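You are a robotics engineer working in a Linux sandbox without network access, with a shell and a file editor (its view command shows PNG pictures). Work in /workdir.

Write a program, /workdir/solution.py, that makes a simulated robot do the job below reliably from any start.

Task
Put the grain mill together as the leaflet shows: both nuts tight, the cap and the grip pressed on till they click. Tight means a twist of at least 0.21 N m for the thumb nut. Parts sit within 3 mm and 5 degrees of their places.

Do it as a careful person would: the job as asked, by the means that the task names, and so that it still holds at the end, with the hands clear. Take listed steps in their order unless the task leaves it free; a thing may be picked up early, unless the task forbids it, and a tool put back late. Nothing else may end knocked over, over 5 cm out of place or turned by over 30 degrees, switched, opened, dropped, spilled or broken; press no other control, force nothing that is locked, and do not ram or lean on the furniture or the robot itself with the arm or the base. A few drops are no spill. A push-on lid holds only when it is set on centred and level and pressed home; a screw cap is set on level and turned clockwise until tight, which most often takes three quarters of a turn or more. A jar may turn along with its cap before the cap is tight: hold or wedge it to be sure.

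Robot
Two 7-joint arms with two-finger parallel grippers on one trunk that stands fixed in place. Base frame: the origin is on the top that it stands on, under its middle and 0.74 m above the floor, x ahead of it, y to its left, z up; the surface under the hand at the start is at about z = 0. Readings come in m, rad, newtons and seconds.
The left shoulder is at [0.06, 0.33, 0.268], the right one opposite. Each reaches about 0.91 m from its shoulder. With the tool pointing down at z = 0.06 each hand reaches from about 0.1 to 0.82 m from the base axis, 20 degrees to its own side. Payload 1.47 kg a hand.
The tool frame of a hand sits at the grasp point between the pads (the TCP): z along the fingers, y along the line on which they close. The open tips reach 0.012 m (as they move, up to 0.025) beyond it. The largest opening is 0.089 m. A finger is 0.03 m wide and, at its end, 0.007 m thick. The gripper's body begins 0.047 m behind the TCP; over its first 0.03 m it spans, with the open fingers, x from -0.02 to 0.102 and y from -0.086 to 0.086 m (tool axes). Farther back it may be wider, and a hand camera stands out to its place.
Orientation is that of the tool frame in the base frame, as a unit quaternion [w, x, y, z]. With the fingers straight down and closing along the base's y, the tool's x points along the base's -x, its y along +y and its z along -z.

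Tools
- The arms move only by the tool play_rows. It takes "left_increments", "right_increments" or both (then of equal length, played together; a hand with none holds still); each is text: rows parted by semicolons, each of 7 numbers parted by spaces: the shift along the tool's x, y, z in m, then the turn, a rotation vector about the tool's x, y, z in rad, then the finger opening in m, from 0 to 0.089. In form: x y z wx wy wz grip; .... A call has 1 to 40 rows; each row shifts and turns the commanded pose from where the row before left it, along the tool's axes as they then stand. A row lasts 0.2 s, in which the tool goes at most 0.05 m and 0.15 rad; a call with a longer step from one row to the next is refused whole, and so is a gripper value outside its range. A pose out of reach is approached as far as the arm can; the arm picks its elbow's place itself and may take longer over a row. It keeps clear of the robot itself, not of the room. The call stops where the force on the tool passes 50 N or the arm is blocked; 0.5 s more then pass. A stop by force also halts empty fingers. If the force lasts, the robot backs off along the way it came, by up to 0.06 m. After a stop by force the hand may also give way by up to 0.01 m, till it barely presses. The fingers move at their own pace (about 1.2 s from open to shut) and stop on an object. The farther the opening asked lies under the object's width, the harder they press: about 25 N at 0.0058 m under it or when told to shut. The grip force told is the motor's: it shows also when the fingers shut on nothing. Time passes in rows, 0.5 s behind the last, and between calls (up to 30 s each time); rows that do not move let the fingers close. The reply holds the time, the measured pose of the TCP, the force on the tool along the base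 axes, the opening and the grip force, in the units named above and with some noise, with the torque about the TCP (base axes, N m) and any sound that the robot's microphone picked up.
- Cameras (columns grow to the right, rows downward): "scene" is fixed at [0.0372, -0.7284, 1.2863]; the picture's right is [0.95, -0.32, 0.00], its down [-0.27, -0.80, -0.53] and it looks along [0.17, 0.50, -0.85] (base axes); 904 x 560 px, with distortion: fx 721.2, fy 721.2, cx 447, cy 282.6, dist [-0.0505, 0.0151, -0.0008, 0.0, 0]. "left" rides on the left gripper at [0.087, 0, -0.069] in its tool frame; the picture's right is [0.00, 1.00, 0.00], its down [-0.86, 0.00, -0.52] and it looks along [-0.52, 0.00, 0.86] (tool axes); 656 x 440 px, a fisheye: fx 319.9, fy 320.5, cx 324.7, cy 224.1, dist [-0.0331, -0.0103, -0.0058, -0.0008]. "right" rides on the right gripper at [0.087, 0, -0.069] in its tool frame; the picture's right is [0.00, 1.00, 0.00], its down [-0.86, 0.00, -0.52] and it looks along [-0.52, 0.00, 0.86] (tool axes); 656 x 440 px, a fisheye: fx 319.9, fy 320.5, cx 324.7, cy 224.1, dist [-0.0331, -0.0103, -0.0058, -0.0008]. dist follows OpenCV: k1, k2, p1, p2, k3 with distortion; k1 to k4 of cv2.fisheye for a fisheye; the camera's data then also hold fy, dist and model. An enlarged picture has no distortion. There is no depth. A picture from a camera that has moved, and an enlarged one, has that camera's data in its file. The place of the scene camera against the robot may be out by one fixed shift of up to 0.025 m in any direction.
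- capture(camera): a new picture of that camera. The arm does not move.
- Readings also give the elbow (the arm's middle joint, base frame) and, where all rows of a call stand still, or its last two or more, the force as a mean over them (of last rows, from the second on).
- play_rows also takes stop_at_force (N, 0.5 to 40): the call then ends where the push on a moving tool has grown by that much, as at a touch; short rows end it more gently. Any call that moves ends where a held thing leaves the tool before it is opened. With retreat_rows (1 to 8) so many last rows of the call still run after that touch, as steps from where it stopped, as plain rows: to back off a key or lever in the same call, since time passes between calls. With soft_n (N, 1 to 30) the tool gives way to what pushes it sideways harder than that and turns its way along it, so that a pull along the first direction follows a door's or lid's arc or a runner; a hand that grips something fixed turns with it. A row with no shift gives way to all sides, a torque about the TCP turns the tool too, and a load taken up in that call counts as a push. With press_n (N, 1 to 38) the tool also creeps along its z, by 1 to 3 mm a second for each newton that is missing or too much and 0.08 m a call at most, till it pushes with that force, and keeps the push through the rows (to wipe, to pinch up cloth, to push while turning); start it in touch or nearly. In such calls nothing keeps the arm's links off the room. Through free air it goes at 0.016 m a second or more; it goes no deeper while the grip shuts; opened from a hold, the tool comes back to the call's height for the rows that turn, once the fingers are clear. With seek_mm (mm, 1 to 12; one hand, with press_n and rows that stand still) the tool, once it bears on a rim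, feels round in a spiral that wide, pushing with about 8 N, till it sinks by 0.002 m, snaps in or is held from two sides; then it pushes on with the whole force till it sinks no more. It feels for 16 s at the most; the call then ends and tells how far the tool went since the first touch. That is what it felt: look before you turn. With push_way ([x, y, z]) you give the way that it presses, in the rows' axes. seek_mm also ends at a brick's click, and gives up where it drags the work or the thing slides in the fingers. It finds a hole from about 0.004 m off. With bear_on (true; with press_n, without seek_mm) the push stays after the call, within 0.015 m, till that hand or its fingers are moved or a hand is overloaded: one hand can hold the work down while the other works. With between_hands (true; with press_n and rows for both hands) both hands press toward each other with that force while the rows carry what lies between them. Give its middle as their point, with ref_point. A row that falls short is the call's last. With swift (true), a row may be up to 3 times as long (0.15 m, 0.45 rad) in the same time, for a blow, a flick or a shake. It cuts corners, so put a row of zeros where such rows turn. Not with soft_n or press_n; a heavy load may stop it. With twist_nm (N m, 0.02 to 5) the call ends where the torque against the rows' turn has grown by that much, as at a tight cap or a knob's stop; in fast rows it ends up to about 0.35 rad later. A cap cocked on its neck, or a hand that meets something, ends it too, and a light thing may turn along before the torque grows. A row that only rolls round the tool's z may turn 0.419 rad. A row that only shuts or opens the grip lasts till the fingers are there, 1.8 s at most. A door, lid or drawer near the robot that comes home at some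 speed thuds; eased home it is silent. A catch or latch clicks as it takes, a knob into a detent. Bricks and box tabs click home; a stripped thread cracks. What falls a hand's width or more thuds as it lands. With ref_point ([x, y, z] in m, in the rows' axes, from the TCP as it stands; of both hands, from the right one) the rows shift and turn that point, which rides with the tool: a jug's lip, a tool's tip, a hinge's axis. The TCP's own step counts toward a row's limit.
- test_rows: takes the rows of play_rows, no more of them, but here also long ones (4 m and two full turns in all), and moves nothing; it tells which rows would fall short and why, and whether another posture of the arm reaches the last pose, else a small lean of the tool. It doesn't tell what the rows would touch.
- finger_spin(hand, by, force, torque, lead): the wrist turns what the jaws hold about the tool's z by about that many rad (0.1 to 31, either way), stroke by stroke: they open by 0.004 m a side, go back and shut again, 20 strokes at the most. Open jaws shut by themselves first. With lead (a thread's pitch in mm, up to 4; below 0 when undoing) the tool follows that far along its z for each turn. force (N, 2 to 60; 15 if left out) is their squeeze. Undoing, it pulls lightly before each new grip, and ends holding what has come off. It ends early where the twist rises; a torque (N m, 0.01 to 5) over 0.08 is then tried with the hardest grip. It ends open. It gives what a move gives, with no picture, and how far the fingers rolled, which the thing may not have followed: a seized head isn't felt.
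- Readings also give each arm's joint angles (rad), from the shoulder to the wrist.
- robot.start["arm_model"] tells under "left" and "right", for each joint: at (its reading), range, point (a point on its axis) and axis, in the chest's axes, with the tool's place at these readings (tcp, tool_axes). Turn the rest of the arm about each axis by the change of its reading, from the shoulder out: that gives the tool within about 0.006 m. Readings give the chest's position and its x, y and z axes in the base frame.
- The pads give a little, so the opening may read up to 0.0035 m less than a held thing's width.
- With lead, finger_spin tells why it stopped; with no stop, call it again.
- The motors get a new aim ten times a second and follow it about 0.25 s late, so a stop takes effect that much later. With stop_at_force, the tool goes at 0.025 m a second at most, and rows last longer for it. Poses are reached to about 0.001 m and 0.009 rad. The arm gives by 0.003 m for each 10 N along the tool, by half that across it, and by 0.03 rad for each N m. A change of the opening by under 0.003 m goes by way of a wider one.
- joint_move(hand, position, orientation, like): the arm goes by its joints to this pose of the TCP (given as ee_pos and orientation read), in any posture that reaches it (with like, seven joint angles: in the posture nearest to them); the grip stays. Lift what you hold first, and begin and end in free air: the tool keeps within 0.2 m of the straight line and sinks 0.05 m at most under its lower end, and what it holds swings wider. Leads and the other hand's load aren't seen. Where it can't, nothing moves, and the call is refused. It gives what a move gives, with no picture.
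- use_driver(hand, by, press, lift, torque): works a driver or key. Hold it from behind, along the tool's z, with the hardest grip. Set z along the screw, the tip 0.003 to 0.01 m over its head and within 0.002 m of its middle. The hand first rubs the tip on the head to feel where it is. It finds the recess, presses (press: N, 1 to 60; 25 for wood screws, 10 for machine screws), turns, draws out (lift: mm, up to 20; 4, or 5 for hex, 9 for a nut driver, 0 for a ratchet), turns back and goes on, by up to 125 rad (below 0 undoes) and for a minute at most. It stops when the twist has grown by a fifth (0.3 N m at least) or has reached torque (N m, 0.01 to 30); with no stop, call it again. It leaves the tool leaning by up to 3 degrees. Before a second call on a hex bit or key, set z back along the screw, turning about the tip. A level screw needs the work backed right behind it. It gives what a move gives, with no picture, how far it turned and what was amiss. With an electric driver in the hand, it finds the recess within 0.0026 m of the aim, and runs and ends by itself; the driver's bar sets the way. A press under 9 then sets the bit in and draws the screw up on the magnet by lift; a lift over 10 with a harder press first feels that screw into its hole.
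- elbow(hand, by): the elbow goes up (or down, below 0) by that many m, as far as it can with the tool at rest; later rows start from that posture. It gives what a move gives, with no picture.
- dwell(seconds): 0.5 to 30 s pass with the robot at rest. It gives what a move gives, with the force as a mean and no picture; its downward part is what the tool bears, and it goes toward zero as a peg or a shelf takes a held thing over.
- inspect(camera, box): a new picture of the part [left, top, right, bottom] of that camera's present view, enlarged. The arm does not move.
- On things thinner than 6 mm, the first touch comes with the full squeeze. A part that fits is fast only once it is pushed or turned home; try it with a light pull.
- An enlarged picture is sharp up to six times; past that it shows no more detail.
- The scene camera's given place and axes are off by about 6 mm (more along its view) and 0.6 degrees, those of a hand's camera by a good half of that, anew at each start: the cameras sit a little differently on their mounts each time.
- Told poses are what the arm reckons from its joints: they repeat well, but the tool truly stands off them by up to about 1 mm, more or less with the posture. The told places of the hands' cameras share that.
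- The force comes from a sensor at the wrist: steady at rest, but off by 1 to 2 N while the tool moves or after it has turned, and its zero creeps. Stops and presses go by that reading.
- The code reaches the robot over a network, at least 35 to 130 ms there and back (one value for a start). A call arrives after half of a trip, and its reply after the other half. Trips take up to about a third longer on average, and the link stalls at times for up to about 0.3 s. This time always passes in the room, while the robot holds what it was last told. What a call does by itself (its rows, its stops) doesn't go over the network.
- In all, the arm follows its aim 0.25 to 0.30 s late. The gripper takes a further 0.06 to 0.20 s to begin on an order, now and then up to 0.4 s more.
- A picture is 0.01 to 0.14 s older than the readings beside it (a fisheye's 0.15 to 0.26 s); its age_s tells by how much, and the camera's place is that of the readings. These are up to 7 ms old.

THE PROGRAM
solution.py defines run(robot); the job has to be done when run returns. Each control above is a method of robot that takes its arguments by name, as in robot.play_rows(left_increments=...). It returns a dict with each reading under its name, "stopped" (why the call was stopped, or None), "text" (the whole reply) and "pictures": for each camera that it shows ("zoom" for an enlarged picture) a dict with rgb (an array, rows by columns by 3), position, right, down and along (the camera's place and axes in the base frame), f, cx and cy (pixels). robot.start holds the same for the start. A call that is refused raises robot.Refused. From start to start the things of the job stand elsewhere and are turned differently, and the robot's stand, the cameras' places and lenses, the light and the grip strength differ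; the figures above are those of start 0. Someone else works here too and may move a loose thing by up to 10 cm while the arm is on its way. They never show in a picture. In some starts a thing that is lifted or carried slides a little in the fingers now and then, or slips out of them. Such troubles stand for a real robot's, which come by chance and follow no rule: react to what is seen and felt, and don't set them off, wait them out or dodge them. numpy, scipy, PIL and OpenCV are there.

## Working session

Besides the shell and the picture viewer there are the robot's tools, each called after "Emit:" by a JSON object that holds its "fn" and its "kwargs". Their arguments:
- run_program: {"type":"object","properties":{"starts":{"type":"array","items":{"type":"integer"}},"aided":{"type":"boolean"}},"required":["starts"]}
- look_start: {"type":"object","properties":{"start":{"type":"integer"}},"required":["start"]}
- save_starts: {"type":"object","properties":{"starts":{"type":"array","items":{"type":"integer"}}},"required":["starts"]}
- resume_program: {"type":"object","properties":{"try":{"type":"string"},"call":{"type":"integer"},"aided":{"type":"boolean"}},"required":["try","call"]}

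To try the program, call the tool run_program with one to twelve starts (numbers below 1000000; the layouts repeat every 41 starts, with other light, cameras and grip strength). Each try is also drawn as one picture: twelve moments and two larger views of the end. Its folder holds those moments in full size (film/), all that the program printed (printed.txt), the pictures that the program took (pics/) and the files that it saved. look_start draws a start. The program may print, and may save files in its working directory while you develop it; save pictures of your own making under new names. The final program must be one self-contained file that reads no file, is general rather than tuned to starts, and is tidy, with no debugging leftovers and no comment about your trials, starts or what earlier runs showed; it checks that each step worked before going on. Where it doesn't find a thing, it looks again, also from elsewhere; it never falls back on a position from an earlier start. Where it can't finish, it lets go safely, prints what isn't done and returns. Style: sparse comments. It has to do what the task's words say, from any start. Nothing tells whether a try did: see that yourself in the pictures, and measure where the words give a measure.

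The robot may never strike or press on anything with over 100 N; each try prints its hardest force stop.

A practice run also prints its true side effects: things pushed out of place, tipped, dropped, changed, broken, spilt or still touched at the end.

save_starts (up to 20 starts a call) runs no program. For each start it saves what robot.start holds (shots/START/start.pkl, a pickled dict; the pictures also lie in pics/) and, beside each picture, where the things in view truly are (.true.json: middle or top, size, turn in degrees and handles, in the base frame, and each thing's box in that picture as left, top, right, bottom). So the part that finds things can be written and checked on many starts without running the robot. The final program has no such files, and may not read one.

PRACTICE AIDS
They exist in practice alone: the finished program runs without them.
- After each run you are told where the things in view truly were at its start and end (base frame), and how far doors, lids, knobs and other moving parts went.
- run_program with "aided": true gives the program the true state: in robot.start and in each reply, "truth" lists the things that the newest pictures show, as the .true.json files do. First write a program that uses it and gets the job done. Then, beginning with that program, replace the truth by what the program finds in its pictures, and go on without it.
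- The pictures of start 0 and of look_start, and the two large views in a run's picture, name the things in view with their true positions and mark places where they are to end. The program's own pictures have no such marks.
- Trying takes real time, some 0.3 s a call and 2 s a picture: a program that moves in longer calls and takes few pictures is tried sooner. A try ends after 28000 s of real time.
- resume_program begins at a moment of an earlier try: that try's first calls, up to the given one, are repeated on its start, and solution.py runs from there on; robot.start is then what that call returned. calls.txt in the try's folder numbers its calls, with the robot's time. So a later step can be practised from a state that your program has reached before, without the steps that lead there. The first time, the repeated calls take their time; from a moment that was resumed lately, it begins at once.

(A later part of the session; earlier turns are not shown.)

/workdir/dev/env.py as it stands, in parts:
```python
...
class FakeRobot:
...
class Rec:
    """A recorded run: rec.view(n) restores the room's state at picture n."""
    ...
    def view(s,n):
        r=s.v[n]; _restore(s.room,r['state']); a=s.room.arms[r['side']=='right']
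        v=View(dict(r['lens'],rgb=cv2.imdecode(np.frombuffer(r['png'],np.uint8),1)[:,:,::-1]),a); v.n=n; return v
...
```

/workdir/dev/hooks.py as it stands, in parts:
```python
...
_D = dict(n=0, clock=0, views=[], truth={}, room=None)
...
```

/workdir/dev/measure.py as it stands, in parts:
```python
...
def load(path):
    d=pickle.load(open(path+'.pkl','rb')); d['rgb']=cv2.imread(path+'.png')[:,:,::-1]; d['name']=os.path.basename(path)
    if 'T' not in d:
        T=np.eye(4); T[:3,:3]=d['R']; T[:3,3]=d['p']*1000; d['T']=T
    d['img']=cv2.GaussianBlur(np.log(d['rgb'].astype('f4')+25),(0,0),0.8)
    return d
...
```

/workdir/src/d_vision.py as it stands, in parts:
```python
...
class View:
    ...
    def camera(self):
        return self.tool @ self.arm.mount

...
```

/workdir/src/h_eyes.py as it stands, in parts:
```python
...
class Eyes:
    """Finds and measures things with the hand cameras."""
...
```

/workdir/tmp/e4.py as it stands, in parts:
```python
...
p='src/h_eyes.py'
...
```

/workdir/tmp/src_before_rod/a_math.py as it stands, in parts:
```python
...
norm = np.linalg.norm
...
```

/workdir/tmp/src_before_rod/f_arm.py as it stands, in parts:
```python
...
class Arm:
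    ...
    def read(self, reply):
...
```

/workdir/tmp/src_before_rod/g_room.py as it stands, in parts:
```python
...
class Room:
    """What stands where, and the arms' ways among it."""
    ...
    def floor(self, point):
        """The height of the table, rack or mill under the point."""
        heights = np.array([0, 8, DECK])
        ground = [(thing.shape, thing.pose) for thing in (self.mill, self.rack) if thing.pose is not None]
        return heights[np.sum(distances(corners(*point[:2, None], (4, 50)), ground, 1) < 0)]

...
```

Emit:
{"fn": "run_program", "kwargs": {"starts": [0,8,12,3,7,5,10,11], "aided": true}}

```text
start 0: the program ran to its end; ended at 345 s after 215 calls; force stops 0; side effects: none; picture: runs/021_start0/film.png
truly, at the start (base frame, m): meal drawer middle [0.659, 0.154, 0.019], turned 140.0 degrees; bearing bush middle [0.362, 0.209, 0.012], turned 72.0 degrees; bed stone middle [0.269, 0.247, 0.009], turned -148.0 degrees; spindle middle [0.405, -0.146, 0.09], turned -96.0 degrees; runner stone middle [0.475, 0.138, 0.01], turned 87.0 degrees; feed worm middle [0.475, 0.007, 0.011], turned -63.0 degrees; stone case middle [0.279, 0.468, 0.027], turned -35.0 degrees; grain hopper middle [0.547, 0.46, 0.023], turned 159.0 degrees; bridge bar middle [0.455, -0.237, 0.026], turned -96.0 degrees; pillar middle [0.396, -0.23, 0.053], turned -96.0 degrees; pillar middle [0.388, -0.305, 0.053], turned -96.0 degrees; crank middle [0.203, -0.235, 0.015], turned -20.0 degrees; thumb nut middle [0.077, -0.045, 0.008], turned -91.0 degrees; thumb nut middle [0.103, -0.24, 0.008], turned 94.0 degrees; spindle cap middle [0.388, -0.424, 0.008], turned 113.0 degrees; crank grip middle [0.531, -0.23, 0.025], turned 146.0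 degrees
truly, at the end (base frame, m): meal drawer middle [0.659, 0.154, 0.019], turned 140.0 degrees; bearing bush middle [0.358, 0.034, 0.062], turned 80.0 degrees; bed stone middle [0.357, 0.034, 0.071], turned -90.0 degrees; spindle middle [0.358, 0.034, 0.13], turned 180.0 degrees; runner stone middle [0.358, 0.034, 0.091], turned 0.0 degrees; feed worm middle [0.475, 0.007, 0.011], turned -63.0 degrees; stone case middle [0.279, 0.468, 0.027], turned -35.0 degrees; grain hopper middle [0.547, 0.46, 0.023], turned 159.0 degrees; bridge bar middle [0.457, -0.237, 0.026], turned -98.0 degrees; pillar middle [0.396, -0.23, 0.053], turned -96.0 degrees; pillar middle [0.388, -0.305, 0.053], turned -96.0 degrees; crank middle [0.203, -0.235, 0.015], turned -20.0 degrees; thumb nut middle [0.077, -0.045, 0.008], turned -91.0 degrees; thumb nut middle [0.103, -0.24, 0.008], turned 94.0 degrees; spindle cap middle [0.388, -0.424, 0.008], turned 113.0 degrees; crank grip middle [0.531, -0.23, 0.025], turned 146.0 degrees
END 4

start 8: the program ran to its end; ended at 613 s after 346 calls; force stops 0; side effects: none; picture: runs/021_start8/film.png
truly, at the start (base frame, m): meal drawer middle [0.678, 0.258, 0.019], turned 123.0 degrees; bearing bush middle [0.218, 0.038, 0.012], turned 28.0 degrees; bed stone middle [0.081, 0.151, 0.009], turned -101.0 degrees; spindle middle [0.408, -0.17, 0.09], turned -90.0 degrees; runner stone middle [0.176, 0.461, 0.01], turned -76.0 degrees; feed worm middle [0.12, -0.019, 0.011], turned -92.0 degrees; stone case middle [0.426, 0.361, 0.027], turned -62.0 degrees; grain hopper middle [0.544, 0.105, 0.023], turned -5.0 degrees; bridge bar middle [0.468, -0.255, 0.026], turned -90.0 degrees; pillar middle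 [0.408, -0.255, 0.053], turned -90.0 degrees; pillar middle [0.408, -0.33, 0.053], turned -90.0 degrees; crank middle [0.443, -0.458, 0.015], turned -14.0 degrees; thumb nut middle [0.297, 0.208, 0.008], turned 169.0 degrees; thumb nut middle [0.34, -0.096, 0.008], turned 149.0 degrees; spindle cap middle [0.212, -0.165, 0.008], turned 82.0 degrees; crank grip middle [0.282, -0.301, 0.025], turned -42.0 degrees
truly, at the end (base frame, m): meal drawer middle [0.678, 0.258, 0.019], turned 123.0 degrees; bed stone middle [0.358, 0.035, 0.071], turned -90.0 degrees; spindle middle [0.359, 0.035, 0.13], turned -88.0 degrees; runner stone middle [0.359, 0.035, 0.091], turned -178.0 degrees; feed worm middle [0.12, -0.019, 0.011], turned -92.0 degrees; stone case middle [0.426, 0.361, 0.027], turned -62.0 degrees; grain hopper middle [0.544, 0.105, 0.023], turned -5.0 degrees; bridge bar middle [0.468, -0.255, 0.026], turned -90.0 degrees; pillar middle [0.408, -0.255, 0.053], turned -90.0 degrees; pillar middle [0.408, -0.33, 0.053], turned -90.0 degrees; crank middle [0.443, -0.458, 0.015], turned -14.0 degrees; thumb nut middle [0.297, 0.208, 0.008], turned 169.0 degrees; thumb nut middle [0.34, -0.096, 0.008], turned 149.0 degrees; spindle cap middle [0.212, -0.165, 0.008], turned 82.0 degrees; crank grip middle [0.282, -0.301, 0.025], turned -42.0 degrees
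END 4

start 12: the program ran to its end; ended at 676 s after 371 calls; force stops 0; side effects: none; picture: runs/021_start12/film.png
truly, at the start (base frame, m): meal drawer middle [0.425, 0.082, 0.019], turned -145.0 degrees; bearing bush middle [0.208, 0.105, 0.012], turned -16.0 degrees; bed stone middle [0.145, 0.173, 0.009], turned -18.0 degrees; spindle middle [0.286, -0.253, 0.09], turned -85.0 degrees; runner stone middle [0.053, 0.219, 0.01], turned 164.0 degrees; feed worm middle [0.136, 0.052, 0.011], turned 129.0 degrees; stone case middle [0.282, 0.375, 0.027], turned 13.0 degrees; grain hopper middle [0.524, 0.261, 0.023], turned 107.0 degrees; bridge bar middle [0.353, -0.332, 0.026], turned -85.0 degrees; pillar middle [0.294, -0.337, 0.053], turned -85.0 degrees; pillar middle [0.3, -0.412, 0.053], turned -85.0 degrees; crank middle [0.074, -0.156, 0.015], turned -160.0 degrees; thumb nut middle [0.325, -0.525, 0.008], turned 136.0 degrees; thumb nut middle [0.378, -0.107, 0.008], turned -28.0 degrees; spindle cap middle [0.058, -0.471, 0.008], turned 3.0 degrees; crank grip middle [0.431, -0.238, 0.025], turned -102.0 degrees
truly, at the end (base frame, m): meal drawer middle [0.425, 0.082, 0.019], turned -145.0 degrees; bearing bush middle [0.258, -0.065, 0.062], turned -52.0 degrees; bed stone middle [0.258, -0.065, 0.071], turned 90.0 degrees; spindle middle [0.258, -0.065, 0.13], turned 89.0 degrees; runner stone middle [0.258, -0.065, 0.091], turned -2.0 degrees; feed worm middle [0.136, 0.052, 0.011], turned 129.0 degrees; stone case middle [0.282, 0.375, 0.027], turned 13.0 degrees; grain hopper middle [0.524, 0.261, 0.023], turned 107.0 degrees; bridge bar middle [0.353, -0.332, 0.026], turned -85.0 degrees; pillar middle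 [0.293, -0.337, 0.053], turned -85.0 degrees; pillar middle [0.3, -0.412, 0.053], turned -85.0 degrees; crank middle [0.074, -0.156, 0.015], turned -160.0 degrees; thumb nut middle [0.325, -0.525, 0.008], turned 136.0 degrees; thumb nut middle [0.378, -0.107, 0.008], turned -28.0 degrees; spindle cap middle [0.058, -0.471, 0.008], turned 3.0 degrees; crank grip middle [0.431, -0.238, 0.025], turned -102.0 degrees
END 4

start 3: the program ran to its end; ended at 1017 s after 526 calls; force stops 0; side effects: none; picture: runs/021_start3/film.png
truly, at the start (base frame, m): meal drawer middle [0.446, 0.221, 0.019], turned 86.0 degrees; bearing bush middle [0.303, 0.044, 0.012], turned 172.0 degrees; bed stone middle [0.227, 0.307, 0.009], turned -75.0 degrees; spindle middle [0.244, -0.135, 0.09], turned -92.0 degrees; runner stone middle [-0.003, 0.422, 0.01], turned -67.0 degrees; feed worm middle [-0.045, 0.227, 0.011], turned -178.0 degrees; stone case middle [0.199, 0.452, 0.027], turned -82.0 degrees; grain hopper middle [0.499, 0.41, 0.023], turned -8.0 degrees; bridge bar middle [0.301, -0.222, 0.026], turned -92.0 degrees; pillar middle [0.241, -0.219, 0.053], turned -92.0 degrees; pillar middle [0.238, -0.294, 0.053], turned -92.0 degrees; crank middle [0.359, -0.29, 0.015], turned 85.0 degrees; thumb nut middle [0.023, -0.125, 0.008], turned -121.0 degrees; thumb nut middle [0.098, -0.116, 0.008], turned -179.0 degrees; spindle cap middle [0.11, -0.193, 0.008], turned 59.0 degrees; crank grip middle [0.238, -0.049, 0.025], turned 121.0 degrees
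truly, at the end (base frame, m): meal drawer middle [0.446, 0.221, 0.019], turned 86.0 degrees; bearing bush middle [0.303, 0.044, 0.012], turned 172.0 degrees; bed stone middle [0.227, 0.307, 0.009], turned -75.0 degrees; spindle middle [0.244, -0.135, 0.09], turned -92.0 degrees; runner stone middle [-0.003, 0.422, 0.01], turned -67.0 degrees; feed worm middle [-0.045, 0.227, 0.011], turned -178.0 degrees; stone case middle [0.199, 0.452, 0.027], turned -82.0 degrees; grain hopper middle [0.499, 0.41, 0.023], turned -8.0 degrees; bridge bar middle [0.269, -0.219, 0.02], turned -92.0 degrees; pillar middle [0.375, 0.537, 0.045], turned -96.0 degrees; pillar middle [0.48, -0.406, 0.045], turned -8.0 degrees; crank middle [0.359, -0.29, 0.015], turned 85.0 degrees; thumb nut middle [0.023, -0.125, 0.008], turned -121.0 degrees; thumb nut middle [0.098, -0.116, 0.008], turned -179.0 degrees; spindle cap middle [0.11, -0.193, 0.008], turned 59.0 degrees; crank grip middle [0.238, -0.049, 0.025], turned 121.0 degrees
NOTFOUND bridge bar
END 0

start 7: the program ran to its end; ended at 429 s after 267 calls; force stops 0; side effects: none; picture: runs/021_start7/film.png
truly, at the start (base frame, m): meal drawer middle [0.564, 0.199, 0.019], turned 135.0 degrees; bearing bush middle [0.449, 0.2, 0.012], turned 22.0 degrees; bed stone middle [0.122, 0.103, 0.009], turned -51.0 degrees; spindle middle [0.392, -0.131, 0.09], turned -84.0 degrees; runner stone middle [0.233, 0.239, 0.01], turned -116.0 degrees; feed worm middle [0.465, -0.002, 0.011], turned -175.0 degrees; stone case middle [0.333, 0.451, 0.027], turned -96.0 degrees; grain hopper middle [0.546, 0.46, 0.023], turned -77.0 degrees; bridge bar middle [0.46, -0.21, 0.026], turned -84.0 degrees; pillar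 middle [0.401, -0.216, 0.053], turned -84.0 degrees; pillar middle [0.408, -0.29, 0.053], turned -84.0 degrees; crank middle [0.373, -0.37, 0.019], turned -86.0 degrees; thumb nut middle [0.437, 0.057, 0.008], turned 31.0 degrees; thumb nut middle [0.105, -0.212, 0.008], turned -75.0 degrees; spindle cap middle [0.188, -0.066, 0.008], turned -83.0 degrees; crank grip middle [0.337, -0.036, 0.025], turned 95.0 degrees
truly, at the end (base frame, m): 
END 0

start 5: the program ran to its end; ended at 2246 s after 894 calls; force stops 0; side effects: none; picture: runs/021_start5/film.png
truly, at the start (base frame, m): meal drawer middle [0.616, 0.079, 0.019], turned 95.0 degrees; bearing bush middle [0.484, 0.111, 0.012], turned -7.0 degrees; bed stone middle [0.33, 0.133, 0.009], turned 94.0 degrees; spindle middle [0.413, -0.295, 0.09], turned -80.0 degrees; runner stone middle [0.136, 0.207, 0.01], turned -84.0 degrees; feed worm middle [0.489, -0.168, 0.011], turned -36.0 degrees; stone case middle [0.371, 0.286, 0.027], turned -97.0 degrees; grain hopper middle [0.534, 0.244, 0.023], turned 72.0 degrees; bridge bar middle [0.487, -0.368, 0.026], turned -80.0 degrees; pillar middle [0.427, -0.379, 0.053], turned -80.0 degrees; pillar middle [0.441, -0.452, 0.053], turned -80.0 degrees; crank middle [0.474, -0.046, 0.015], turned 178.0 degrees; thumb nut middle [0.216, -0.064, 0.008], turned -100.0 degrees; thumb nut middle [0.194, -0.515, 0.008], turned -112.0 degrees; spindle cap middle [0.304, -0.209, 0.008], turned 72.0 degrees; crank grip middle [0.176, -0.229, 0.025], turned 63.0 degrees
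truly, at the end (base frame, m): meal drawer middle [0.616, 0.079, 0.019], turned 95.0 degrees; bearing bush middle [0.484, 0.111, 0.012], turned -7.0 degrees; bed stone middle [0.33, 0.133, 0.009], turned 94.0 degrees; spindle middle [0.413, -0.295, 0.09], turned -80.0 degrees; runner stone middle [0.136, 0.207, 0.01], turned -84.0 degrees; feed worm middle [0.489, -0.168, 0.011], turned -36.0 degrees; stone case middle [0.371, 0.286, 0.027], turned -97.0 degrees; grain hopper middle [0.534, 0.244, 0.023], turned 72.0 degrees; bridge bar middle [0.487, -0.368, 0.026], turned -80.0 degrees; pillar middle [0.427, -0.379, 0.053], turned -80.0 degrees; pillar middle [0.441, -0.452, 0.053], turned -80.0 degrees; crank middle [0.45, -0.046, 0.046], turned 178.0 degrees; thumb nut middle [0.216, -0.064, 0.008], turned -100.0 degrees; thumb nut middle [0.271, -0.556, 0.008], turned 78.0 degrees; spindle cap middle [0.447, 0.178, 0.008], turned 111.0 degrees; crank grip middle [0.517, 0.387, 0.025], turned 165.0 degrees
NOTFOUND crank
END 0

start 10: the program ran to its end; ended at 677 s after 347 calls; force stops 0; side effects: none; picture: runs/021_start10/film.png
truly, at the start (base frame, m): meal drawer middle [0.45, -0.006, 0.019], turned -86.0 degrees; bearing bush middle [0.601, -0.033, 0.012], turned 84.0 degrees; bed stone middle [0.159, 0.076, 0.009], turned -137.0 degrees; spindle middle [0.348, -0.337, 0.09], turned -89.0 degrees; runner stone middle [0.481, 0.282, 0.01], turned 1.0 degrees; feed worm middle [0.423, -0.21, 0.011], turned -92.0 degrees; stone case middle [0.326, 0.16, 0.027], turned -90.0 degrees; grain hopper middle [0.534, 0.133, 0.023], turned -174.0 degrees; bridge bar middle [0.409, -0.421, 0.026], turned -89.0 degrees; pillar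 middle [0.349, -0.422, 0.053], turned -89.0 degrees; pillar middle [0.351, -0.497, 0.053], turned -89.0 degrees; crank middle [0.185, -0.485, 0.015], turned 118.0 degrees; thumb nut middle [0.059, -0.499, 0.008], turned 52.0 degrees; thumb nut middle [0.476, -0.175, 0.008], turned 46.0 degrees; spindle cap middle [0.373, -0.27, 0.008], turned -101.0 degrees; crank grip middle [0.184, -0.336, 0.025], turned -98.0 degrees
truly, at the end (base frame, m): meal drawer middle [0.45, -0.006, 0.019], turned -86.0 degrees; bearing bush middle [0.601, -0.033, 0.012], turned 84.0 degrees; bed stone middle [0.159, 0.076, 0.009], turned -137.0 degrees; spindle middle [0.348, -0.337, 0.09], turned -89.0 degrees; runner stone middle [0.481, 0.282, 0.01], turned 1.0 degrees; feed worm middle [0.423, -0.21, 0.011], turned -92.0 degrees; stone case middle [0.326, 0.16, 0.027], turned -90.0 degrees; grain hopper middle [0.534, 0.133, 0.023], turned -174.0 degrees; bridge bar middle [0.409, -0.421, 0.026], turned -89.0 degrees; pillar middle [0.349, -0.422, 0.053], turned -89.0 degrees; pillar middle [0.351, -0.497, 0.053], turned -89.0 degrees; crank middle [0.123, -0.592, 0.015], turned -180.0 degrees; thumb nut middle [0.059, -0.499, 0.008], turned 52.0 degrees; thumb nut middle [0.459, -0.188, 0.008], turned 36.0 degrees; spindle cap middle [0.373, -0.271, 0.008], turned -98.0 degrees; crank grip middle [0.235, 0.04, 0.025], turned -109.0 degrees
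END 0

start 11: the program ran to its end; ended at 1188 s after 568 calls; force stops 0; side effects: none; picture: runs/021_start11/film.png
truly, at the start (base frame, m): meal drawer middle [0.541, -0.01, 0.019], turned 11.0 degrees; bearing bush middle [0.131, -0.228, 0.012], turned 178.0 degrees; bed stone middle [0.289, 0.075, 0.009], turned 177.0 degrees; spindle middle [0.338, -0.356, 0.09], turned -88.0 degrees; runner stone middle [0.21, 0.243, 0.01], turned 130.0 degrees; feed worm middle [0.425, -0.172, 0.011], turned 17.0 degrees; stone case middle [0.118, 0.104, 0.027], turned -172.0 degrees; grain hopper middle [0.427, 0.361, 0.023], turned -71.0 degrees; bridge bar middle [0.4, -0.44, 0.026], turned -88.0 degrees; pillar middle [0.34, -0.441, 0.053], turned -88.0 degrees; pillar middle [0.342, -0.516, 0.053], turned -88.0 degrees; crank middle [0.289, -0.286, 0.015], turned -171.0 degrees; thumb nut middle [0.1, -0.515, 0.008], turned 165.0 degrees; thumb nut middle [0.46, -0.245, 0.008], turned -48.0 degrees; spindle cap middle [0.039, -0.413, 0.008], turned -7.0 degrees; crank grip middle [0.191, -0.153, 0.025], turned -130.0 degrees
truly, at the end (base frame, m): meal drawer middle [0.541, -0.01, 0.019], turned 11.0 degrees; bearing bush middle [0.207, -0.238, 0.011], turned -114.0 degrees; bed stone middle [0.254, 0.03, 0.009], turned 172.0 degrees; spindle middle [0.338, -0.356, 0.09], turned -88.0 degrees; runner stone middle [0.262, 0.182, 0.01], turned 130.0 degrees; feed worm middle [0.442, -0.194, 0.011], turned -8.0 degrees; stone case middle [0.118, 0.104, 0.027], turned -172.0 degrees; grain hopper middle [0.427, 0.361, 0.023], turned -71.0 degrees; bridge bar middle [0.4, -0.44, 0.026], turned -88.0 degrees; pillar middle [0.34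, -0.441, 0.053], turned -88.0 degrees; pillar middle [0.342, -0.516, 0.053], turned -88.0 degrees; crank middle [0.261, -0.354, 0.019], turned -133.0 degrees; thumb nut middle [0.1, -0.515, 0.008], turned 165.0 degrees; thumb nut middle [0.46, -0.245, 0.008], turned -48.0 degrees; spindle cap middle [0.039, -0.413, 0.008], turned -7.0 degrees; crank grip middle [0.411, 0.172, 0.025], turned 176.0 degrees
GAVEUP bearing bush it lies where no hand can take it
END 0
```

```bash
cd /workdir; for s in 0 8 12 3 7 5 10 11; do echo "--- $s"; grep -E 'TROUBLE|REFUSED|DROP|VERIFY|FETCHED|leant' runs/021_start$s/log.txt | cut -c1-150 | head -24; done
```

```text
--- 0
[137 203s] DROP spindle 60 15
[139 206s] TROUBLE spindle Lost('it slipped out of the fingers') ['_experiment', 'fetch', 'pick']
[163 247s] VERIFY spindle 0.67 (430.71 -152.66 49.97 h-6.2 l107.6) TRUE off [-0.  0. -1.] tilt 108
--- 8
[50 70s] VERIFY thumb nut 0.88 (339.40 -96.48 0.45 h-2.3 l0.0) TRUE off [-1. -0. -1.] tilt 0
[136 229s] TROUBLE bed stone Lost('it slipped out of the fingers') ['_experiment', 'fetch', 'pick', 'pick', 'move', 'play', 'arrive']
[155 267s] VERIFY bed stone 0.70 (303.62 -452.50 -0.20 h104.3 l0.0) TRUE off [-1.  0. -0.] tilt 0
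[187 312s] DROP spindle 62 14
[189 315s] TROUBLE spindle Lost('it slipped out of the fingers') ['_experiment', 'fetch', 'pick']
[208 347s] VERIFY spindle 0.59 (345.79 -170.59 40.93 h168.9 l91.9) TRUE off [-7.  0. -1.] tilt 92
[211 356s] TROUBLE spindle Trouble('the hand cannot get at it') ['_experiment', 'fetch', 'pick', 'pick', 'take']
[248 416s] TROUBLE runner stone Lost('it slipped out of the fingers') ['_experiment', 'go', 'travel', 'swing', 'swing', 'arrive']
[283 482s] VERIFY runner stone 0.26 (475.43 -196.47 36.32 h169.1 l90.0) TRUE off [ 131. -527.   26.] tilt 0
[288 491s] VERIFY runner stone 0.26 (365.47 107.61 90.41 h89.6 l90.0) TRUE off [  12. -213.   80.] tilt 0
[304 528s] VERIFY runner stone 0.74 (353.43 329.99 0.57 h2.6 l0.0) TRUE off [-1. -0.  0.] tilt 0
--- 12
[47 70s] VERIFY crank grip 0.25 (245.60 -379.25 -0.08 h-8.1 l0.0) TRUE off [-185. -141.   -1.] tilt 0
[72 96s] VERIFY thumb nut 0.69 (377.83 -107.84 0.49 h-0.7 l0.0) TRUE off [-0. -1. -0.] tilt 0
[74 98s] VERIFY spindle cap 0.42 (451.13 -247.17 0.00 h-0.1 l0.0) TRUE off [393. 224.  -1.] tilt 0
[106 137s] TROUBLE bearing bush Lost('it is no longer where it was') ['_experiment', 'fetch', 'pick', 'pick', 'take', 'track']
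[127 169s] VERIFY bearing bush 0.71 (289.66 87.00 0.45 h13.3 l0.0) TRUE off [-0. -0. -0.] tilt 0
[200 301s] DROP spindle 83 19
[202 304s] TROUBLE spindle Lost('it slipped out of the fingers') ['_experiment', 'fetch', 'pick']
[225 346s] VERIFY spindle 0.52 (228.79 -254.71 31.75 h-174.5 l90.7) TRUE off [-7. -1. -7.] tilt 92
[235 368s] VERIFY spindle 0.40 (254.42 -258.86 -0.61 h17.9 l81.1) TRUE off [ 18.  -3. -26.] tilt 92
[243 389s] VERIFY spindle 0.39 (359.94 -223.94 3.72 h-164.0 l89.3) TRUE off [ 55. -55. -33.] tilt 92
[249 404s] VERIFY spindle 0.34 (371.42 -216.95 24.11 h162.0 l91.7) TRUE off [ 63. -48. -16.] tilt 92
[255 421s] VERIFY spindle 0.32 (370.94 -246.43 35.68 h104.0 l99.2) TRUE off [ 64. -76. -15.] tilt 92
[265 445s] VERIFY spindle 0.25 (374.39 -236.33 20.52 h-0.8 l95.3) TRUE off [-18.  -5. -25.] tilt 92
[266 445s] VERIFY spindle 0.30 (376.18 -240.90 21.45 h2.5 l94.7) TRUE off [-17.  -6. -23.] tilt 92
[267 445s] VERIFY spindle 0.23 (372.86 -236.08 16.91 h0.5 l92.5) TRUE off [-20.  -5. -25.] tilt 92
[273 464s] VERIFY spindle 0.34 (386.78 -394.95 25.25 h-19.0 l91.7) TRUE off [ 64. -68. -15.] tilt 92
[279 478s] VERIFY spindle 0.35 (387.43 -402.03 21.39 h-103.0 l95.0) TRUE off [ 65. -75. -23.] tilt 92
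[285 494s] VERIFY spindle 0.33 (192.46 -266.70 18.05 h-142.8 l92.5) TRUE off [-43. -12. -23.] tilt 92
[287 498s] VERIFY spindle 0.21 (271.75 -250.74 10.22 h-77.4 l1.4) TRUE off [-43.  -5.  52.] tilt 92
[300 524s] VERIFY spindle 0.63 (235.89 -254.58 39.42 h-168.0 l90.6) TRUE off [ 0. -1.  1.] tilt 92
--- 3
[95 147s] DROP pillar 83 25
[97 150s] TROUBLE pillar Lost('it slipped out of the fingers') ['_experiment', 'fetch', 'pick']
[125 188s] VERIFY pillar 0.64 (262.90 -220.75 9.29 h-6.1 l0.2) TRUE off [0. 0. 1.] tilt 0
[134 224s] FETCHED 0.8642417995827189 TRUE off [0. 0. 1.] tilt 0
[154 266s] DROP pillar 84 0
[155 268s] TROUBLE pillar Lost('it slipped out of the fingers') ['_experiment', 'fetch', 'pick']
[189 328s] VERIFY pillar 0.61 (263.23 -222.05 9.01 h-1.5 l0.2) TRUE off [0. 0. 0.] tilt 0
[198 354s] VERIFY pillar 0.56 (138.08 -310.97 16.61 h7.5 l89.3) TRUE off [-0. -1.  0.] tilt 90
[217 398s] VERIFY pillar 0.60 (229.13 -297.87 20.44 h91.6 l90.1) TRUE off [ 3. -0.  3.] tilt 90
[224 421s] TROUBLE pillar Trouble('it has been turned') ['_experiment', 'fetch', 'make_room', 'move_aside', 'pick', 'pick', 'take']
[253 483s] FETCHED 0.9026739391760367 TRUE off [-0.  0. -1.] tilt 180
[291 558s] DROP bridge bar 72 1
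[292 560s] TROUBLE bridge bar Lost('it slipped out of the fingers') ['_experiment', 'fetch', 'pick']
[318 594s] VERIFY bridge bar 0.37 (270.13 -219.27 11.32 h-92.2 l16.8) TRUE off [-1. -0. -3.] tilt 33
[344 651s] VERIFY bridge bar 0.30 (266.32 -250.74 8.00 h-92.1 l0.2) TRUE off [ -3. -32.  -6.] tilt 33
[369 688s] VERIFY bridge bar 0.37 (266.79 -217.88 6.78 h-91.9 l2.7) TRUE off [-2.  1. -7.] tilt 33
[371 693s] VERIFY bridge bar 0.31 (268.09 -250.79 8.08 h-92.2 l2.9) TRUE off [ -1. -32.  -6.] tilt 33
[373 697s] VERIFY bridge bar 0.34 (270.46 -189.91 8.50 h87.9 l2.7) TRUE off [ 2. 29. -6.] tilt 33
[410 766s] VERIFY bridge bar 0.42 (269.26 -218.85 9.80 h-92.1 l3.4) TRUE off [ 1.  0. -4.] tilt 33
[412 773s] VERIFY bridge bar 0.34 (270.56 -190.06 8.16 h87.9 l2.6) TRUE off [ 2. 29. -6.] tilt 33
[420 791s] VERIFY bridge bar 0.26 (267.53 -246.37 9.26 h88.0 l3.6) TRUE off [ -1. -27.  -5.] tilt 33
[444 840s] VERIFY bridge bar 0.35 (264.53 -218.40 3.15 h-92.1 l8.2) TRUE off [ -4.   1. -11.] tilt 33
[476 913s] VERIFY bridge bar 0.39 (267.48 -218.99 13.55 h-91.9 l15.4) TRUE off [-3.  0. -1.] tilt 33
[488 937s] VERIFY bridge bar 0.32 (264.00 -219.22 8.58 h-92.0 l0.5) TRUE off [-5. -0. -5.] tilt 33
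--- 7
[59 75s] VERIFY crank 0.61 (367.52 -330.37 2.76 h-84.4 l14.0) TRUE off [-1. -2. -4.] tilt 20
[96 124s] DROP pillar 87 18
[98 128s] TROUBLE pillar Lost('it slipped out of the fingers') ['_experiment', 'fetch', 'pick']
[120 160s] VERIFY pillar 0.83 (434.77 -304.86 16.76 h117.1 l89.8) TRUE off [ 1. -0. -0.] tilt 90
[165 259s] FETCHED 0.9147506507621921 TRUE off [ 1.  1. -0.] tilt 180
[183 294s] DROP pillar 119 0
[184 295s] TROUBLE pillar Lost('it slipped out of the fingers') ['_experiment', 'fetch', 'pick']
[203 324s] VERIFY pillar 0.74 (407.86 -291.01 8.52 h-3.0 l0.2) TRUE off [ 0. -0. -0.] tilt 0
[212 346s] FETCHED 0.8719869953509272 TRUE off [ -1.   0. 251.] tilt 0
[229 373s] DROP bridge bar 85 2
[230 375s] TROUBLE bridge bar Lost('it slipped out of the fingers') ['_experiment', 'fetch', 'pick']
[248 397s] VERIFY bridge bar 0.89 (457.14 -211.04 20.34 h96.2 l0.8) TRUE off [-3. -1.  0.] tilt 0
[257 410s] FETCHED 0.8657290641587716 TRUE off [ -4.  -1. 240.] tilt 0
--- 5
[86 122s] DROP crank 69 20
[88 126s] TROUBLE crank Lost('it slipped out of the fingers') ['_experiment', 'fetch', 'make_room', 'move_aside', 'pick']
[123 237s] VERIFY crank 0.32 (492.03 -46.79 2.72 h-178.1 l14.0) TRUE off [  1.  -2. -31.] tilt 36
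[205 538s] VERIFY crank 0.30 (415.81 -32.67 47.40 h-14.2 l176.8) TRUE off [  3.   3. -19.] tilt 36
[207 542s] VERIFY crank 0.30 (415.24 -26.90 11.05 h9.3 l90.0) TRUE off [  6.   4. -36.] tilt 36
[231 624s] VERIFY crank 0.30 (485.55 -45.68 27.87 h177.0 l167.9) TRUE off [ -5.   2. -31.] tilt 36
[270 768s] VERIFY crank 0.31 (488.73 -47.53 2.70 h-173.2 l14.0) TRUE off [ -2.  -6. -31.] tilt 36
[277 786s] VERIFY crank 0.37 (489.33 -47.71 2.50 h-175.2 l14.0) TRUE off [ -2.  -5. -32.] tilt 36
[285 811s] VERIFY crank 0.33 (483.56 -47.05 34.98 h178.3 l167.4) TRUE off [ -8.   0. -24.] tilt 36
[320 949s] DROP thumb nut 88 50
[322 952s] TROUBLE thumb nut Lost('it slipped out of the fingers') ['_experiment', 'fetch', 'pick']
[337 981s] VERIFY thumb nut 0.62 (129.57 -472.76 15.25 h-179.3 l180.0) TRUE off [-0.  0.  0.] tilt 180
[382 1086s] FETCHED 0.9329377361202251 TRUE off [-1.  1.  0.] tilt 0
[400 1139s] DROP crank grip 79 0
[402 1142s] TROUBLE crank grip Lost('it slipped out of the fingers') ['_experiment', 'fetch', 'make_room', 'move_aside', 'pick']
[425 1185s] VERIFY crank grip 0.41 (212.82 -147.64 13.80 h-34.6 l84.0) TRUE off [ 2. -1.  3.] tilt 84
[427 1197s] VERIFY crank grip 0.22 (213.17 -65.72 -0.00 h-0.1 l0.0) TRUE off [-17.  96.  11.] tilt 84
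[444 1232s] VERIFY crank grip 0.43 (211.88 -147.49 13.42 h-38.5 l85.1) TRUE off [ 1. -1.  3.] tilt 84
[462 1280s] VERIFY crank grip 0.39 (212.55 -146.84 14.61 h-46.3 l85.4) TRUE off [ 1. -1.  4.] tilt 84
[479 1322s] VERIFY crank grip 0.37 (212.10 -145.36 16.00 h-23.4 l89.7) TRUE off [ 0. -0.  3.] tilt 84
[486 1340s] VERIFY crank grip 0.42 (212.52 -147.38 14.30 h-38.0 l85.9) TRUE off [ 1. -1.  3.] tilt 84
[543 1457s] VERIFY crank grip 0.47 (211.48 -147.24 11.74 h-39.9 l84.3) TRUE off [ 0. -1.  1.] tilt 84
[550 1480s] VERIFY crank grip 0.32 (236.70 -166.91 -0.09 h-9.6 l0.0) TRUE off [ 7. -5. 11.] tilt 84
[565 1518s] VERIFY crank grip 0.41 (212.80 -147.13 13.57 h-39.2 l84.5) TRUE off [ 2. -1.  3.] tilt 84
--- 10
[52 74s] VERIFY rack 0.59 (348.33 -422.41 0.47 h-89.0 l0.0) 
[54 79s] VERIFY crank grip 0.61 (184.12 -336.37 -0.09 h-1.0 l0.0) TRUE off [ 0. -0. -1.] tilt 0
[112 173s] DROP crank 73 22
[114 176s] TROUBLE crank Lost('it slipped out of the fingers') ['_experiment', 'fetch', 'make_room', 'move_aside', 'pick']
[140 258s] VERIFY crank 0.64 (169.74 -481.51 3.15 h115.1 l14.0) TRUE off [ 0. -0. -0.] tilt 14
[166 331s] FETCHED 0.81795212418003 TRUE off [-1. -1.  0.] tilt 14
[185 363s] DROP thumb nut 74 36
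[187 366s] TROUBLE thumb nut Lost('it slipped out of the fingers') ['_experiment', 'fetch', 'pick']
[206 396s] VERIFY thumb nut 0.65 (458.68 -187.84 0.04 h4.3 l0.0) TRUE off [-0.  0. -1.] tilt 0
[215 412s] FETCHED 0.8665140360637452 TRUE off [-0. -1.  0.] tilt 0
[226 442s] TROUBLE crank grip Trouble('the hand cannot get there') ['_experiment', 'fetch', 'make_room', 'move_aside', 'pick', 'take', 'go']
[254 499s] FETCHED 0.6805441455718375 TRUE off [-0. -1.  0.] tilt 0
[271 530s] DROP spindle cap 61 0
[273 533s] TROUBLE spindle cap Lost('it slipped out of the fingers') ['_experiment', 'fetch', 'pick']
[293 562s] VERIFY spindle cap 0.57 (373.01 -271.01 0.38 h-0.1 l0.0) TRUE off [ 0. -0. -0.] tilt 0
[302 582s] VERIFY spindle cap 0.40 (376.42 -94.46 13.02 h74.9 l85.3) TRUE off [ 11. 177.   6.] tilt 0
[310 604s] VERIFY spindle cap 0.41 (375.33 -150.92 10.73 h-0.3 l90.0) TRUE off [ 10. 120.   3.] tilt 0
[327 639s] VERIFY spindle cap 0.73 (372.87 -271.25 -0.74 h111.7 l0.0) TRUE off [-0. -0. -1.] tilt 0
[336 656s] FETCHED 0.687806137370409 TRUE off [ 0.  0. -1.] tilt 1
--- 11
[55 72s] VERIFY rack 0.54 (339.24 -440.96 0.28 h-88.3 l0.0) 
[107 133s] VERIFY spindle cap 0.75 (38.65 -412.22 0.08 h-2.4 l0.0) TRUE off [-0.  1. -1.] tilt 0
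[116 159s] DROP bearing bush 89 0
[118 162s] TROUBLE bearing bush Lost('it slipped out of the fingers') ['_experiment', 'fetch', 'make_room', 'move_aside', 'pick']
[138 194s] VERIFY bearing bush 0.46 (193.01 -217.81 6.50 h-20.1 l76.2) TRUE off [-1. -0. -2.] tilt 76
[157 246s] VERIFY bearing bush 0.65 (193.35 -217.34 7.30 h-19.2 l76.1) TRUE off [-1.  0. -1.] tilt 76
[184 330s] TROUBLE bearing bush Lost('it slipped out of the fingers') ['_experiment', 'fetch', 'make_room', 'move_aside', 'pick', 'pick', 'move', 'pla
[214 403s] VERIFY crank 0.59 (290.12 -323.52 12.71 h-133.3 l20.8) TRUE off [-0. -0.  1.] tilt 20
[221 430s] TROUBLE bearing bush Lost('it lies where no hand can take it') ['_experiment', 'fetch', 'make_room', 'drag']
[256 514s] VERIFY bearing bush 0.68 (193.47 -224.15 10.52 h-24.8 l90.0) TRUE off [-0.  0. -0.] tilt 90
[264 539s] VERIFY crank 0.65 (290.24 -323.44 12.78 h-133.3 l20.8) TRUE off [-0. -0.  1.] tilt 20
[271 566s] TROUBLE bearing bush Lost('it lies where no hand can take it') ['_experiment', 'fetch', 'make_room', 'drag']
[299 642s] VERIFY crank 0.69 (290.27 -323.39 12.91 h-133.4 l20.8) TRUE off [-0. -0.  1.] tilt 20
[305 670s] TROUBLE bearing bush Trouble('the right arm was held up') ['_experiment', 'fetch', 'make_room', 'drag', 'press', 'play']
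[317 696s] TROUBLE bearing bush Lost('it lies where no hand can take it') ['_experiment', 'fetch', 'make_room', 'drag']
[344 747s] DROP feed worm 67 30
[346 751s] TROUBLE feed worm Lost('it slipped out of the fingers') ['_experiment', 'fetch', 'pick']
[362 773s] VERIFY feed worm 0.76 (440.50 -195.70 0.10 h-7.2 l0.0) TRUE off [-1. -1. -0.] tilt 0
[371 788s] FETCHED 0.9004496880692344 TRUE off [-1. -2. -1.] tilt 0
[389 826s] DROP runner stone 80 0
[391 828s] TROUBLE runner stone Lost('it slipped out of the fingers') ['_experiment', 'fetch', 'pick']
[412 867s] VERIFY runner stone 0.57 (260.70 183.24 0.51 h40.6 l0.0) TRUE off [-0.  0.  0.] tilt 0
[427 902s] VERIFY runner stone 0.53 (260.54 182.96 0.46 h40.5 l0.0) TRUE off [-0. -0. -0.] tilt 0
[470 997s] VERIFY runner stone 0.57 (260.91 182.92 0.21 h40.5 l0.0) TRUE off [-0. -0. -0.] tilt 0
```

```bash
cd /workdir && cat dev/many.py | head -20; for x in "3 305 318" "5 108 123" "5 412 425" "11 400 412"; do set -- $x; python - <<E
import pickle
f=open('/workdir/runs/021_start$1/views.pkl','rb'); o=[]
while True:
    try: r=pickle.load(f)
    except Exception: break
    if $2<=r['n']<=$3: o.append(f"{r['n']}{'w' if r['lens'].get('model') else ''}")
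print($1,' '.join(o))
E
done
```

```text
# many.py size cols run:n[:partindex|w] ...   last view at or before n (w: last wide view)
exec(open('/workdir/dev/env.py').read())
ims=[];cur=None
for a in sys.argv[3:]:
    r,n,*k=a.split(':')
    if cur!=r: rec=None; rec=Rec(r); cur=r
    ns=[m for m in rec.v if m<=int(n) and (k!=['w'] or rec.v[m]['lens'].get('model')=='fisheye')]
    v=rec.view(max(ns)); items=[]
    if k and k!=['w']:
        p=rec.room.parts[int(k[0])]
        if p.pose is not None: items=[(p.shape,p.pose)]
    ims.append(draw(v,*items,label=r[-7:]))
sheet_of(ims,int(sys.argv[2]),int(sys.argv[1]))
3 306w 307 308 309 310 312 316 318
5 109w 110 112w 113 117w 118 120w 121 123
5 412 413 414 415 416 417 420 423 425
11 400 401 402 403 404 406 410 412
```

```bash
cd /workdir && python dev/many.py 380 5 021_start3:312 021_start3:316 021_start3:318 021_start5:109 021_start5:123 021_start5:420 021_start5:423 021_start5:425 021_start11:406 021_start11:410 021_start11:412 021_start11:157 021_start11:250:w 021_start12:225 021_start12:300
```

```text
(no output)
```

View /workdir/tmp/a.png

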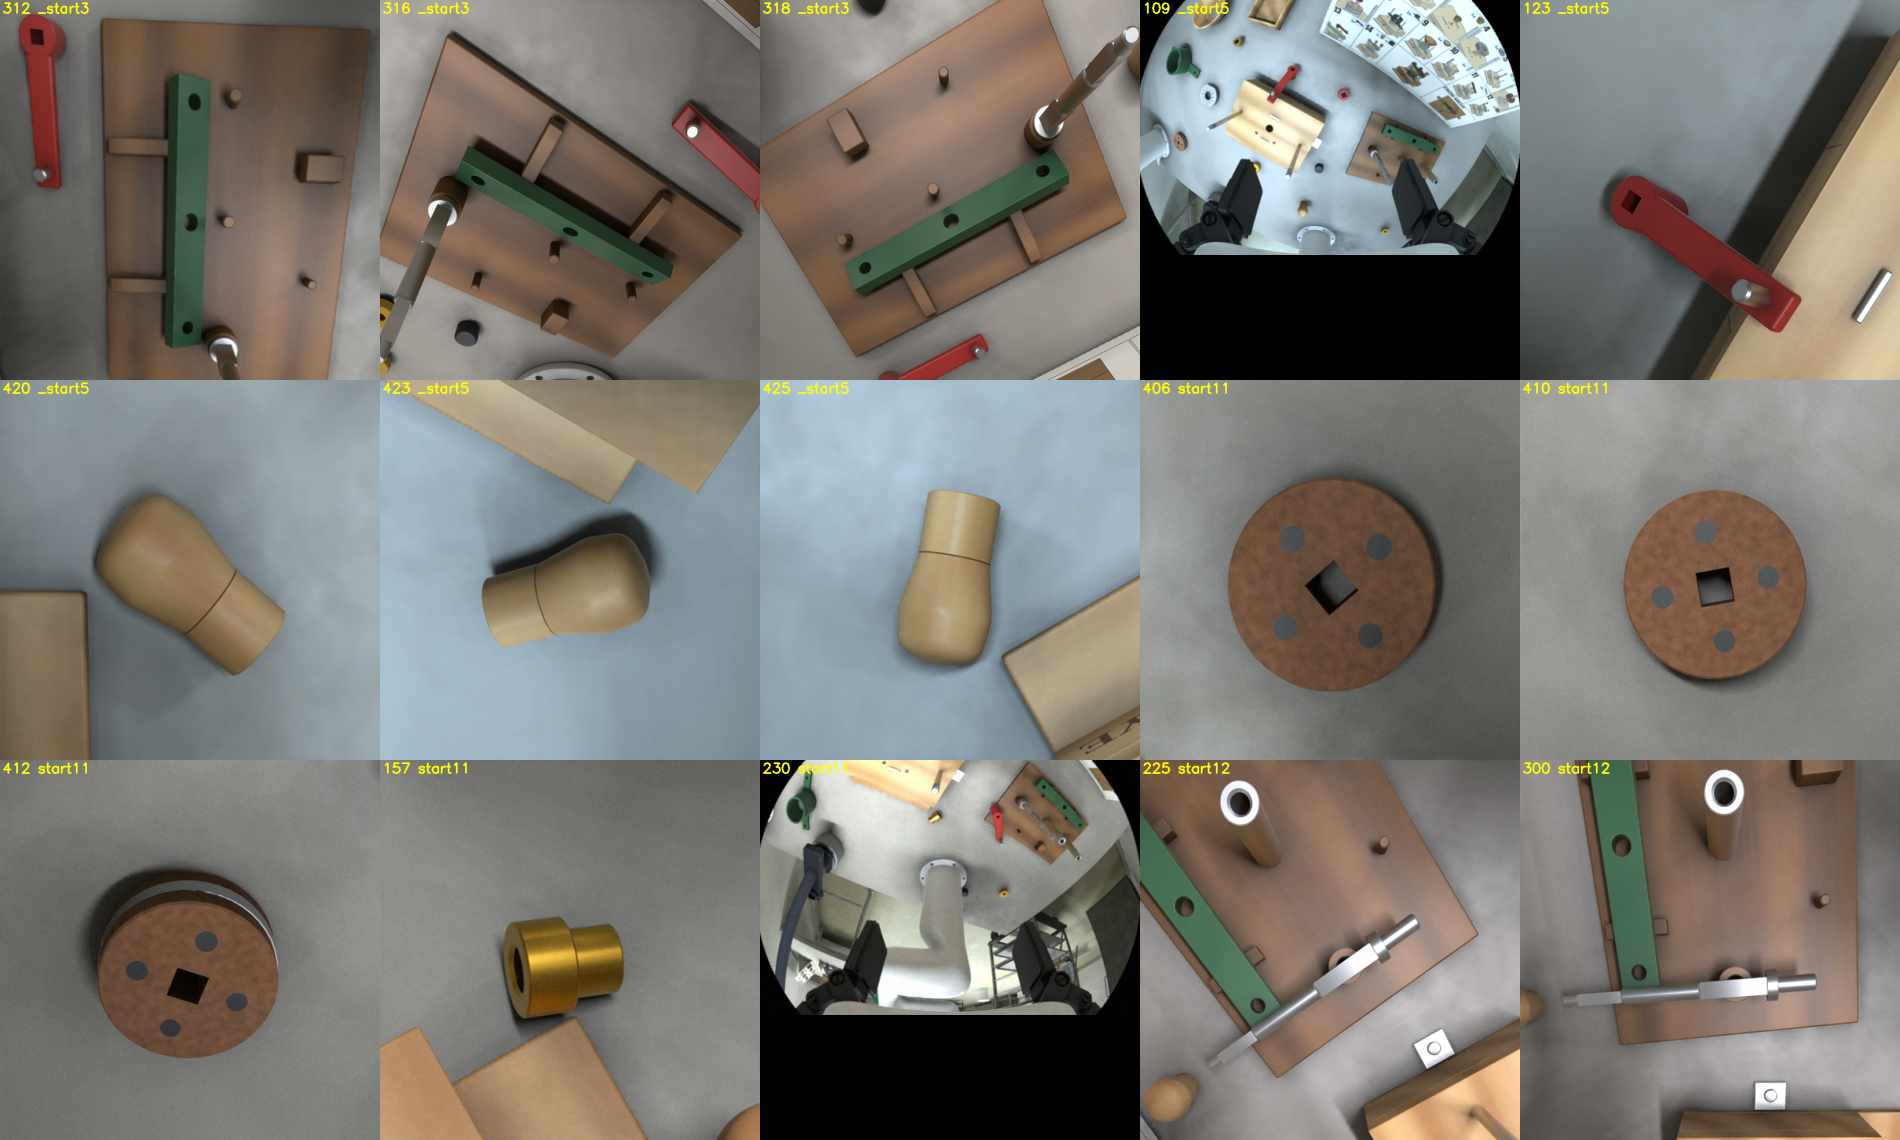

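```bash
cd /workdir && cat > tmp/mk27.py <<'E'
# collects the three views of each VERIFY of a strayed part
exec(open('/workdir/dev/env.py').read())
import re
out=[]
for d in sorted(glob.glob('/workdir/runs/021_start*')):
    rec=Rec(d.split('/')[-1]); L=open(d+'/log.txt').read().split('\n')
    for i,l in enumerate(L):
        m=re.match(r'\[(\d+) \d+s\] VERIFY ([a-z ]+) ([\d.]+) \(([-\d.]+) ([-\d.]+) ([-\d.]+) h([-\d.]+) l([-\d.]+)\) TRUE off \[(.*)\]',l)
        if m and 'triang' in L[i-1]:
            n=int(m[1]); ns=sorted(k for k in rec.v if k<=n)[-3:]
            out.append(dict(run=d.split('/')[-1],name=m[2],score=float(m[3]),at=np.array([float(m[k]) for k in (4,5,6)]),off=np.array(m[9].split(),float),v={k:rec.v[k] for k in ns}))
pickle.dump(out,open('/workdir/tmp/ver.pkl','wb')); print(len(out))
E
python tmp/mk27.py; cat > tmp/ver.py <<'E'
exec(open('/workdir/dev/env.py').read())
VER=pickle.load(open('/workdir/tmp/ver.pkl','rb'))
def case(i):
    c=VER[i]; rec=Rec.__new__(Rec); rec.v=c['v']; rb=FakeRobot(0); rb.start=pickle.load(open(f"/workdir/runs/{c['run']}/start.pkl",'rb')); rec.room=Room(rb); rec.eyes=Eyes(rec.room)
    vs=[rec.view(n) for n in sorted(rec.v)]; part=next(p for p in rec.room.parts if p.name==c['name'] and p.pose is None)
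    _D['truth']=rec.v[vs[-1].n]['truth']; v=vs[0]
    ray=v.camera[:3,:3]@np.r_[(v.size/2-(v.lens['cx'],v.lens['cy']))/v.lens['f'],1]; e=v.camera[:3,3]; p=e+ray*(18-e[2])/ray[2]
    if rec.room.floor(p)>20: p=e+ray*(75-e[2])/ray[2]
    return rec,vs,part,p
if __name__=='__main__':
    for i,c in enumerate(VER): print(i,c['run'][9:],max(c['v']),c['name'].split()[0],c['score'],round(norm(c['off'])),end=' | ')
E
python tmp/ver.py
```

```text
68
0 0 163 spindle 0.67 1 | 1 10 140 crank 0.64 0 | 2 10 206 thumb 0.65 1 | 3 10 293 spindle 0.57 0 | 4 10 302 spindle 0.4 177 | 5 10 310 spindle 0.41 120 | 6 10 327 spindle 0.73 1 | 7 11 138 bearing 0.46 2 | 8 11 157 bearing 0.65 1 | 9 11 214 crank 0.59 1 | 10 11 256 bearing 0.68 0 | 11 11 264 crank 0.65 1 | 12 11 299 crank 0.69 1 | 13 11 362 feed 0.76 1 | 14 11 412 runner 0.57 0 | 15 11 427 runner 0.53 0 | 16 11 470 runner 0.57 0 | 17 11 493 runner 0.58 0 | 18 11 548 bed 0.73 0 | 19 12 127 bearing 0.71 0 | 20 12 225 spindle 0.52 10 | 21 12 235 spindle 0.4 32 | 22 12 243 spindle 0.39 84 | 23 12 249 spindle 0.34 81 | 24 12 255 spindle 0.32 100 | 25 12 273 spindle 0.34 95 | 26 12 279 spindle 0.35 102 | 27 12 300 spindle 0.63 1 | 28 3 125 pillar 0.64 1 | 29 3 189 pillar 0.61 0 | 30 3 198 pillar 0.56 1 | 31 3 217 pillar 0.6 4 | 32 3 318 bridge 0.37 3 | 33 3 369 bridge 0.37 7 | 34 3 410 bridge 0.42 4 | 35 3 420 bridge 0.26 27 | 36 3 444 bridge 0.35 12 | 37 3 476 bridge 0.39 3 | 38 5 205 crank 0.3 19 | 39 5 231 crank 0.3 31 | 40 5 270 crank 0.31 32 | 41 5 277 crank 0.37 32 | 42 5 285 crank 0.33 25 | 43 5 337 thumb 0.62 0 | 44 5 425 crank 0.41 4 | 45 5 444 crank 0.43 3 | 46 5 462 crank 0.39 4 | 47 5 479 crank 0.37 3 | 48 5 486 crank 0.42 3 | 49 5 543 crank 0.47 1 | 50 5 550 crank 0.32 14 | 51 5 565 crank 0.41 4 | 52 5 572 crank 0.3 14 | 53 5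 588 crank 0.35 2 | 54 5 601 crank 0.45 1 | 55 5 608 crank 0.27 15 | 56 5 742 spindle 0.58 0 | 57 5 774 spindle 0.38 5 | 58 5 795 spindle 0.53 1 | 59 5 801 spindle 0.29 173 | 60 5 818 spindle 0.55 1 | 61 5 836 spindle 0.61 2 | 62 7 120 pillar 0.83 1 | 63 7 203 pillar 0.74 0 | 64 7 248 bridge 0.89 3 | 65 8 155 bed 0.7 1 | 66 8 208 spindle 0.59 7 | 67 8 304 runner 0.74 1 | 
```

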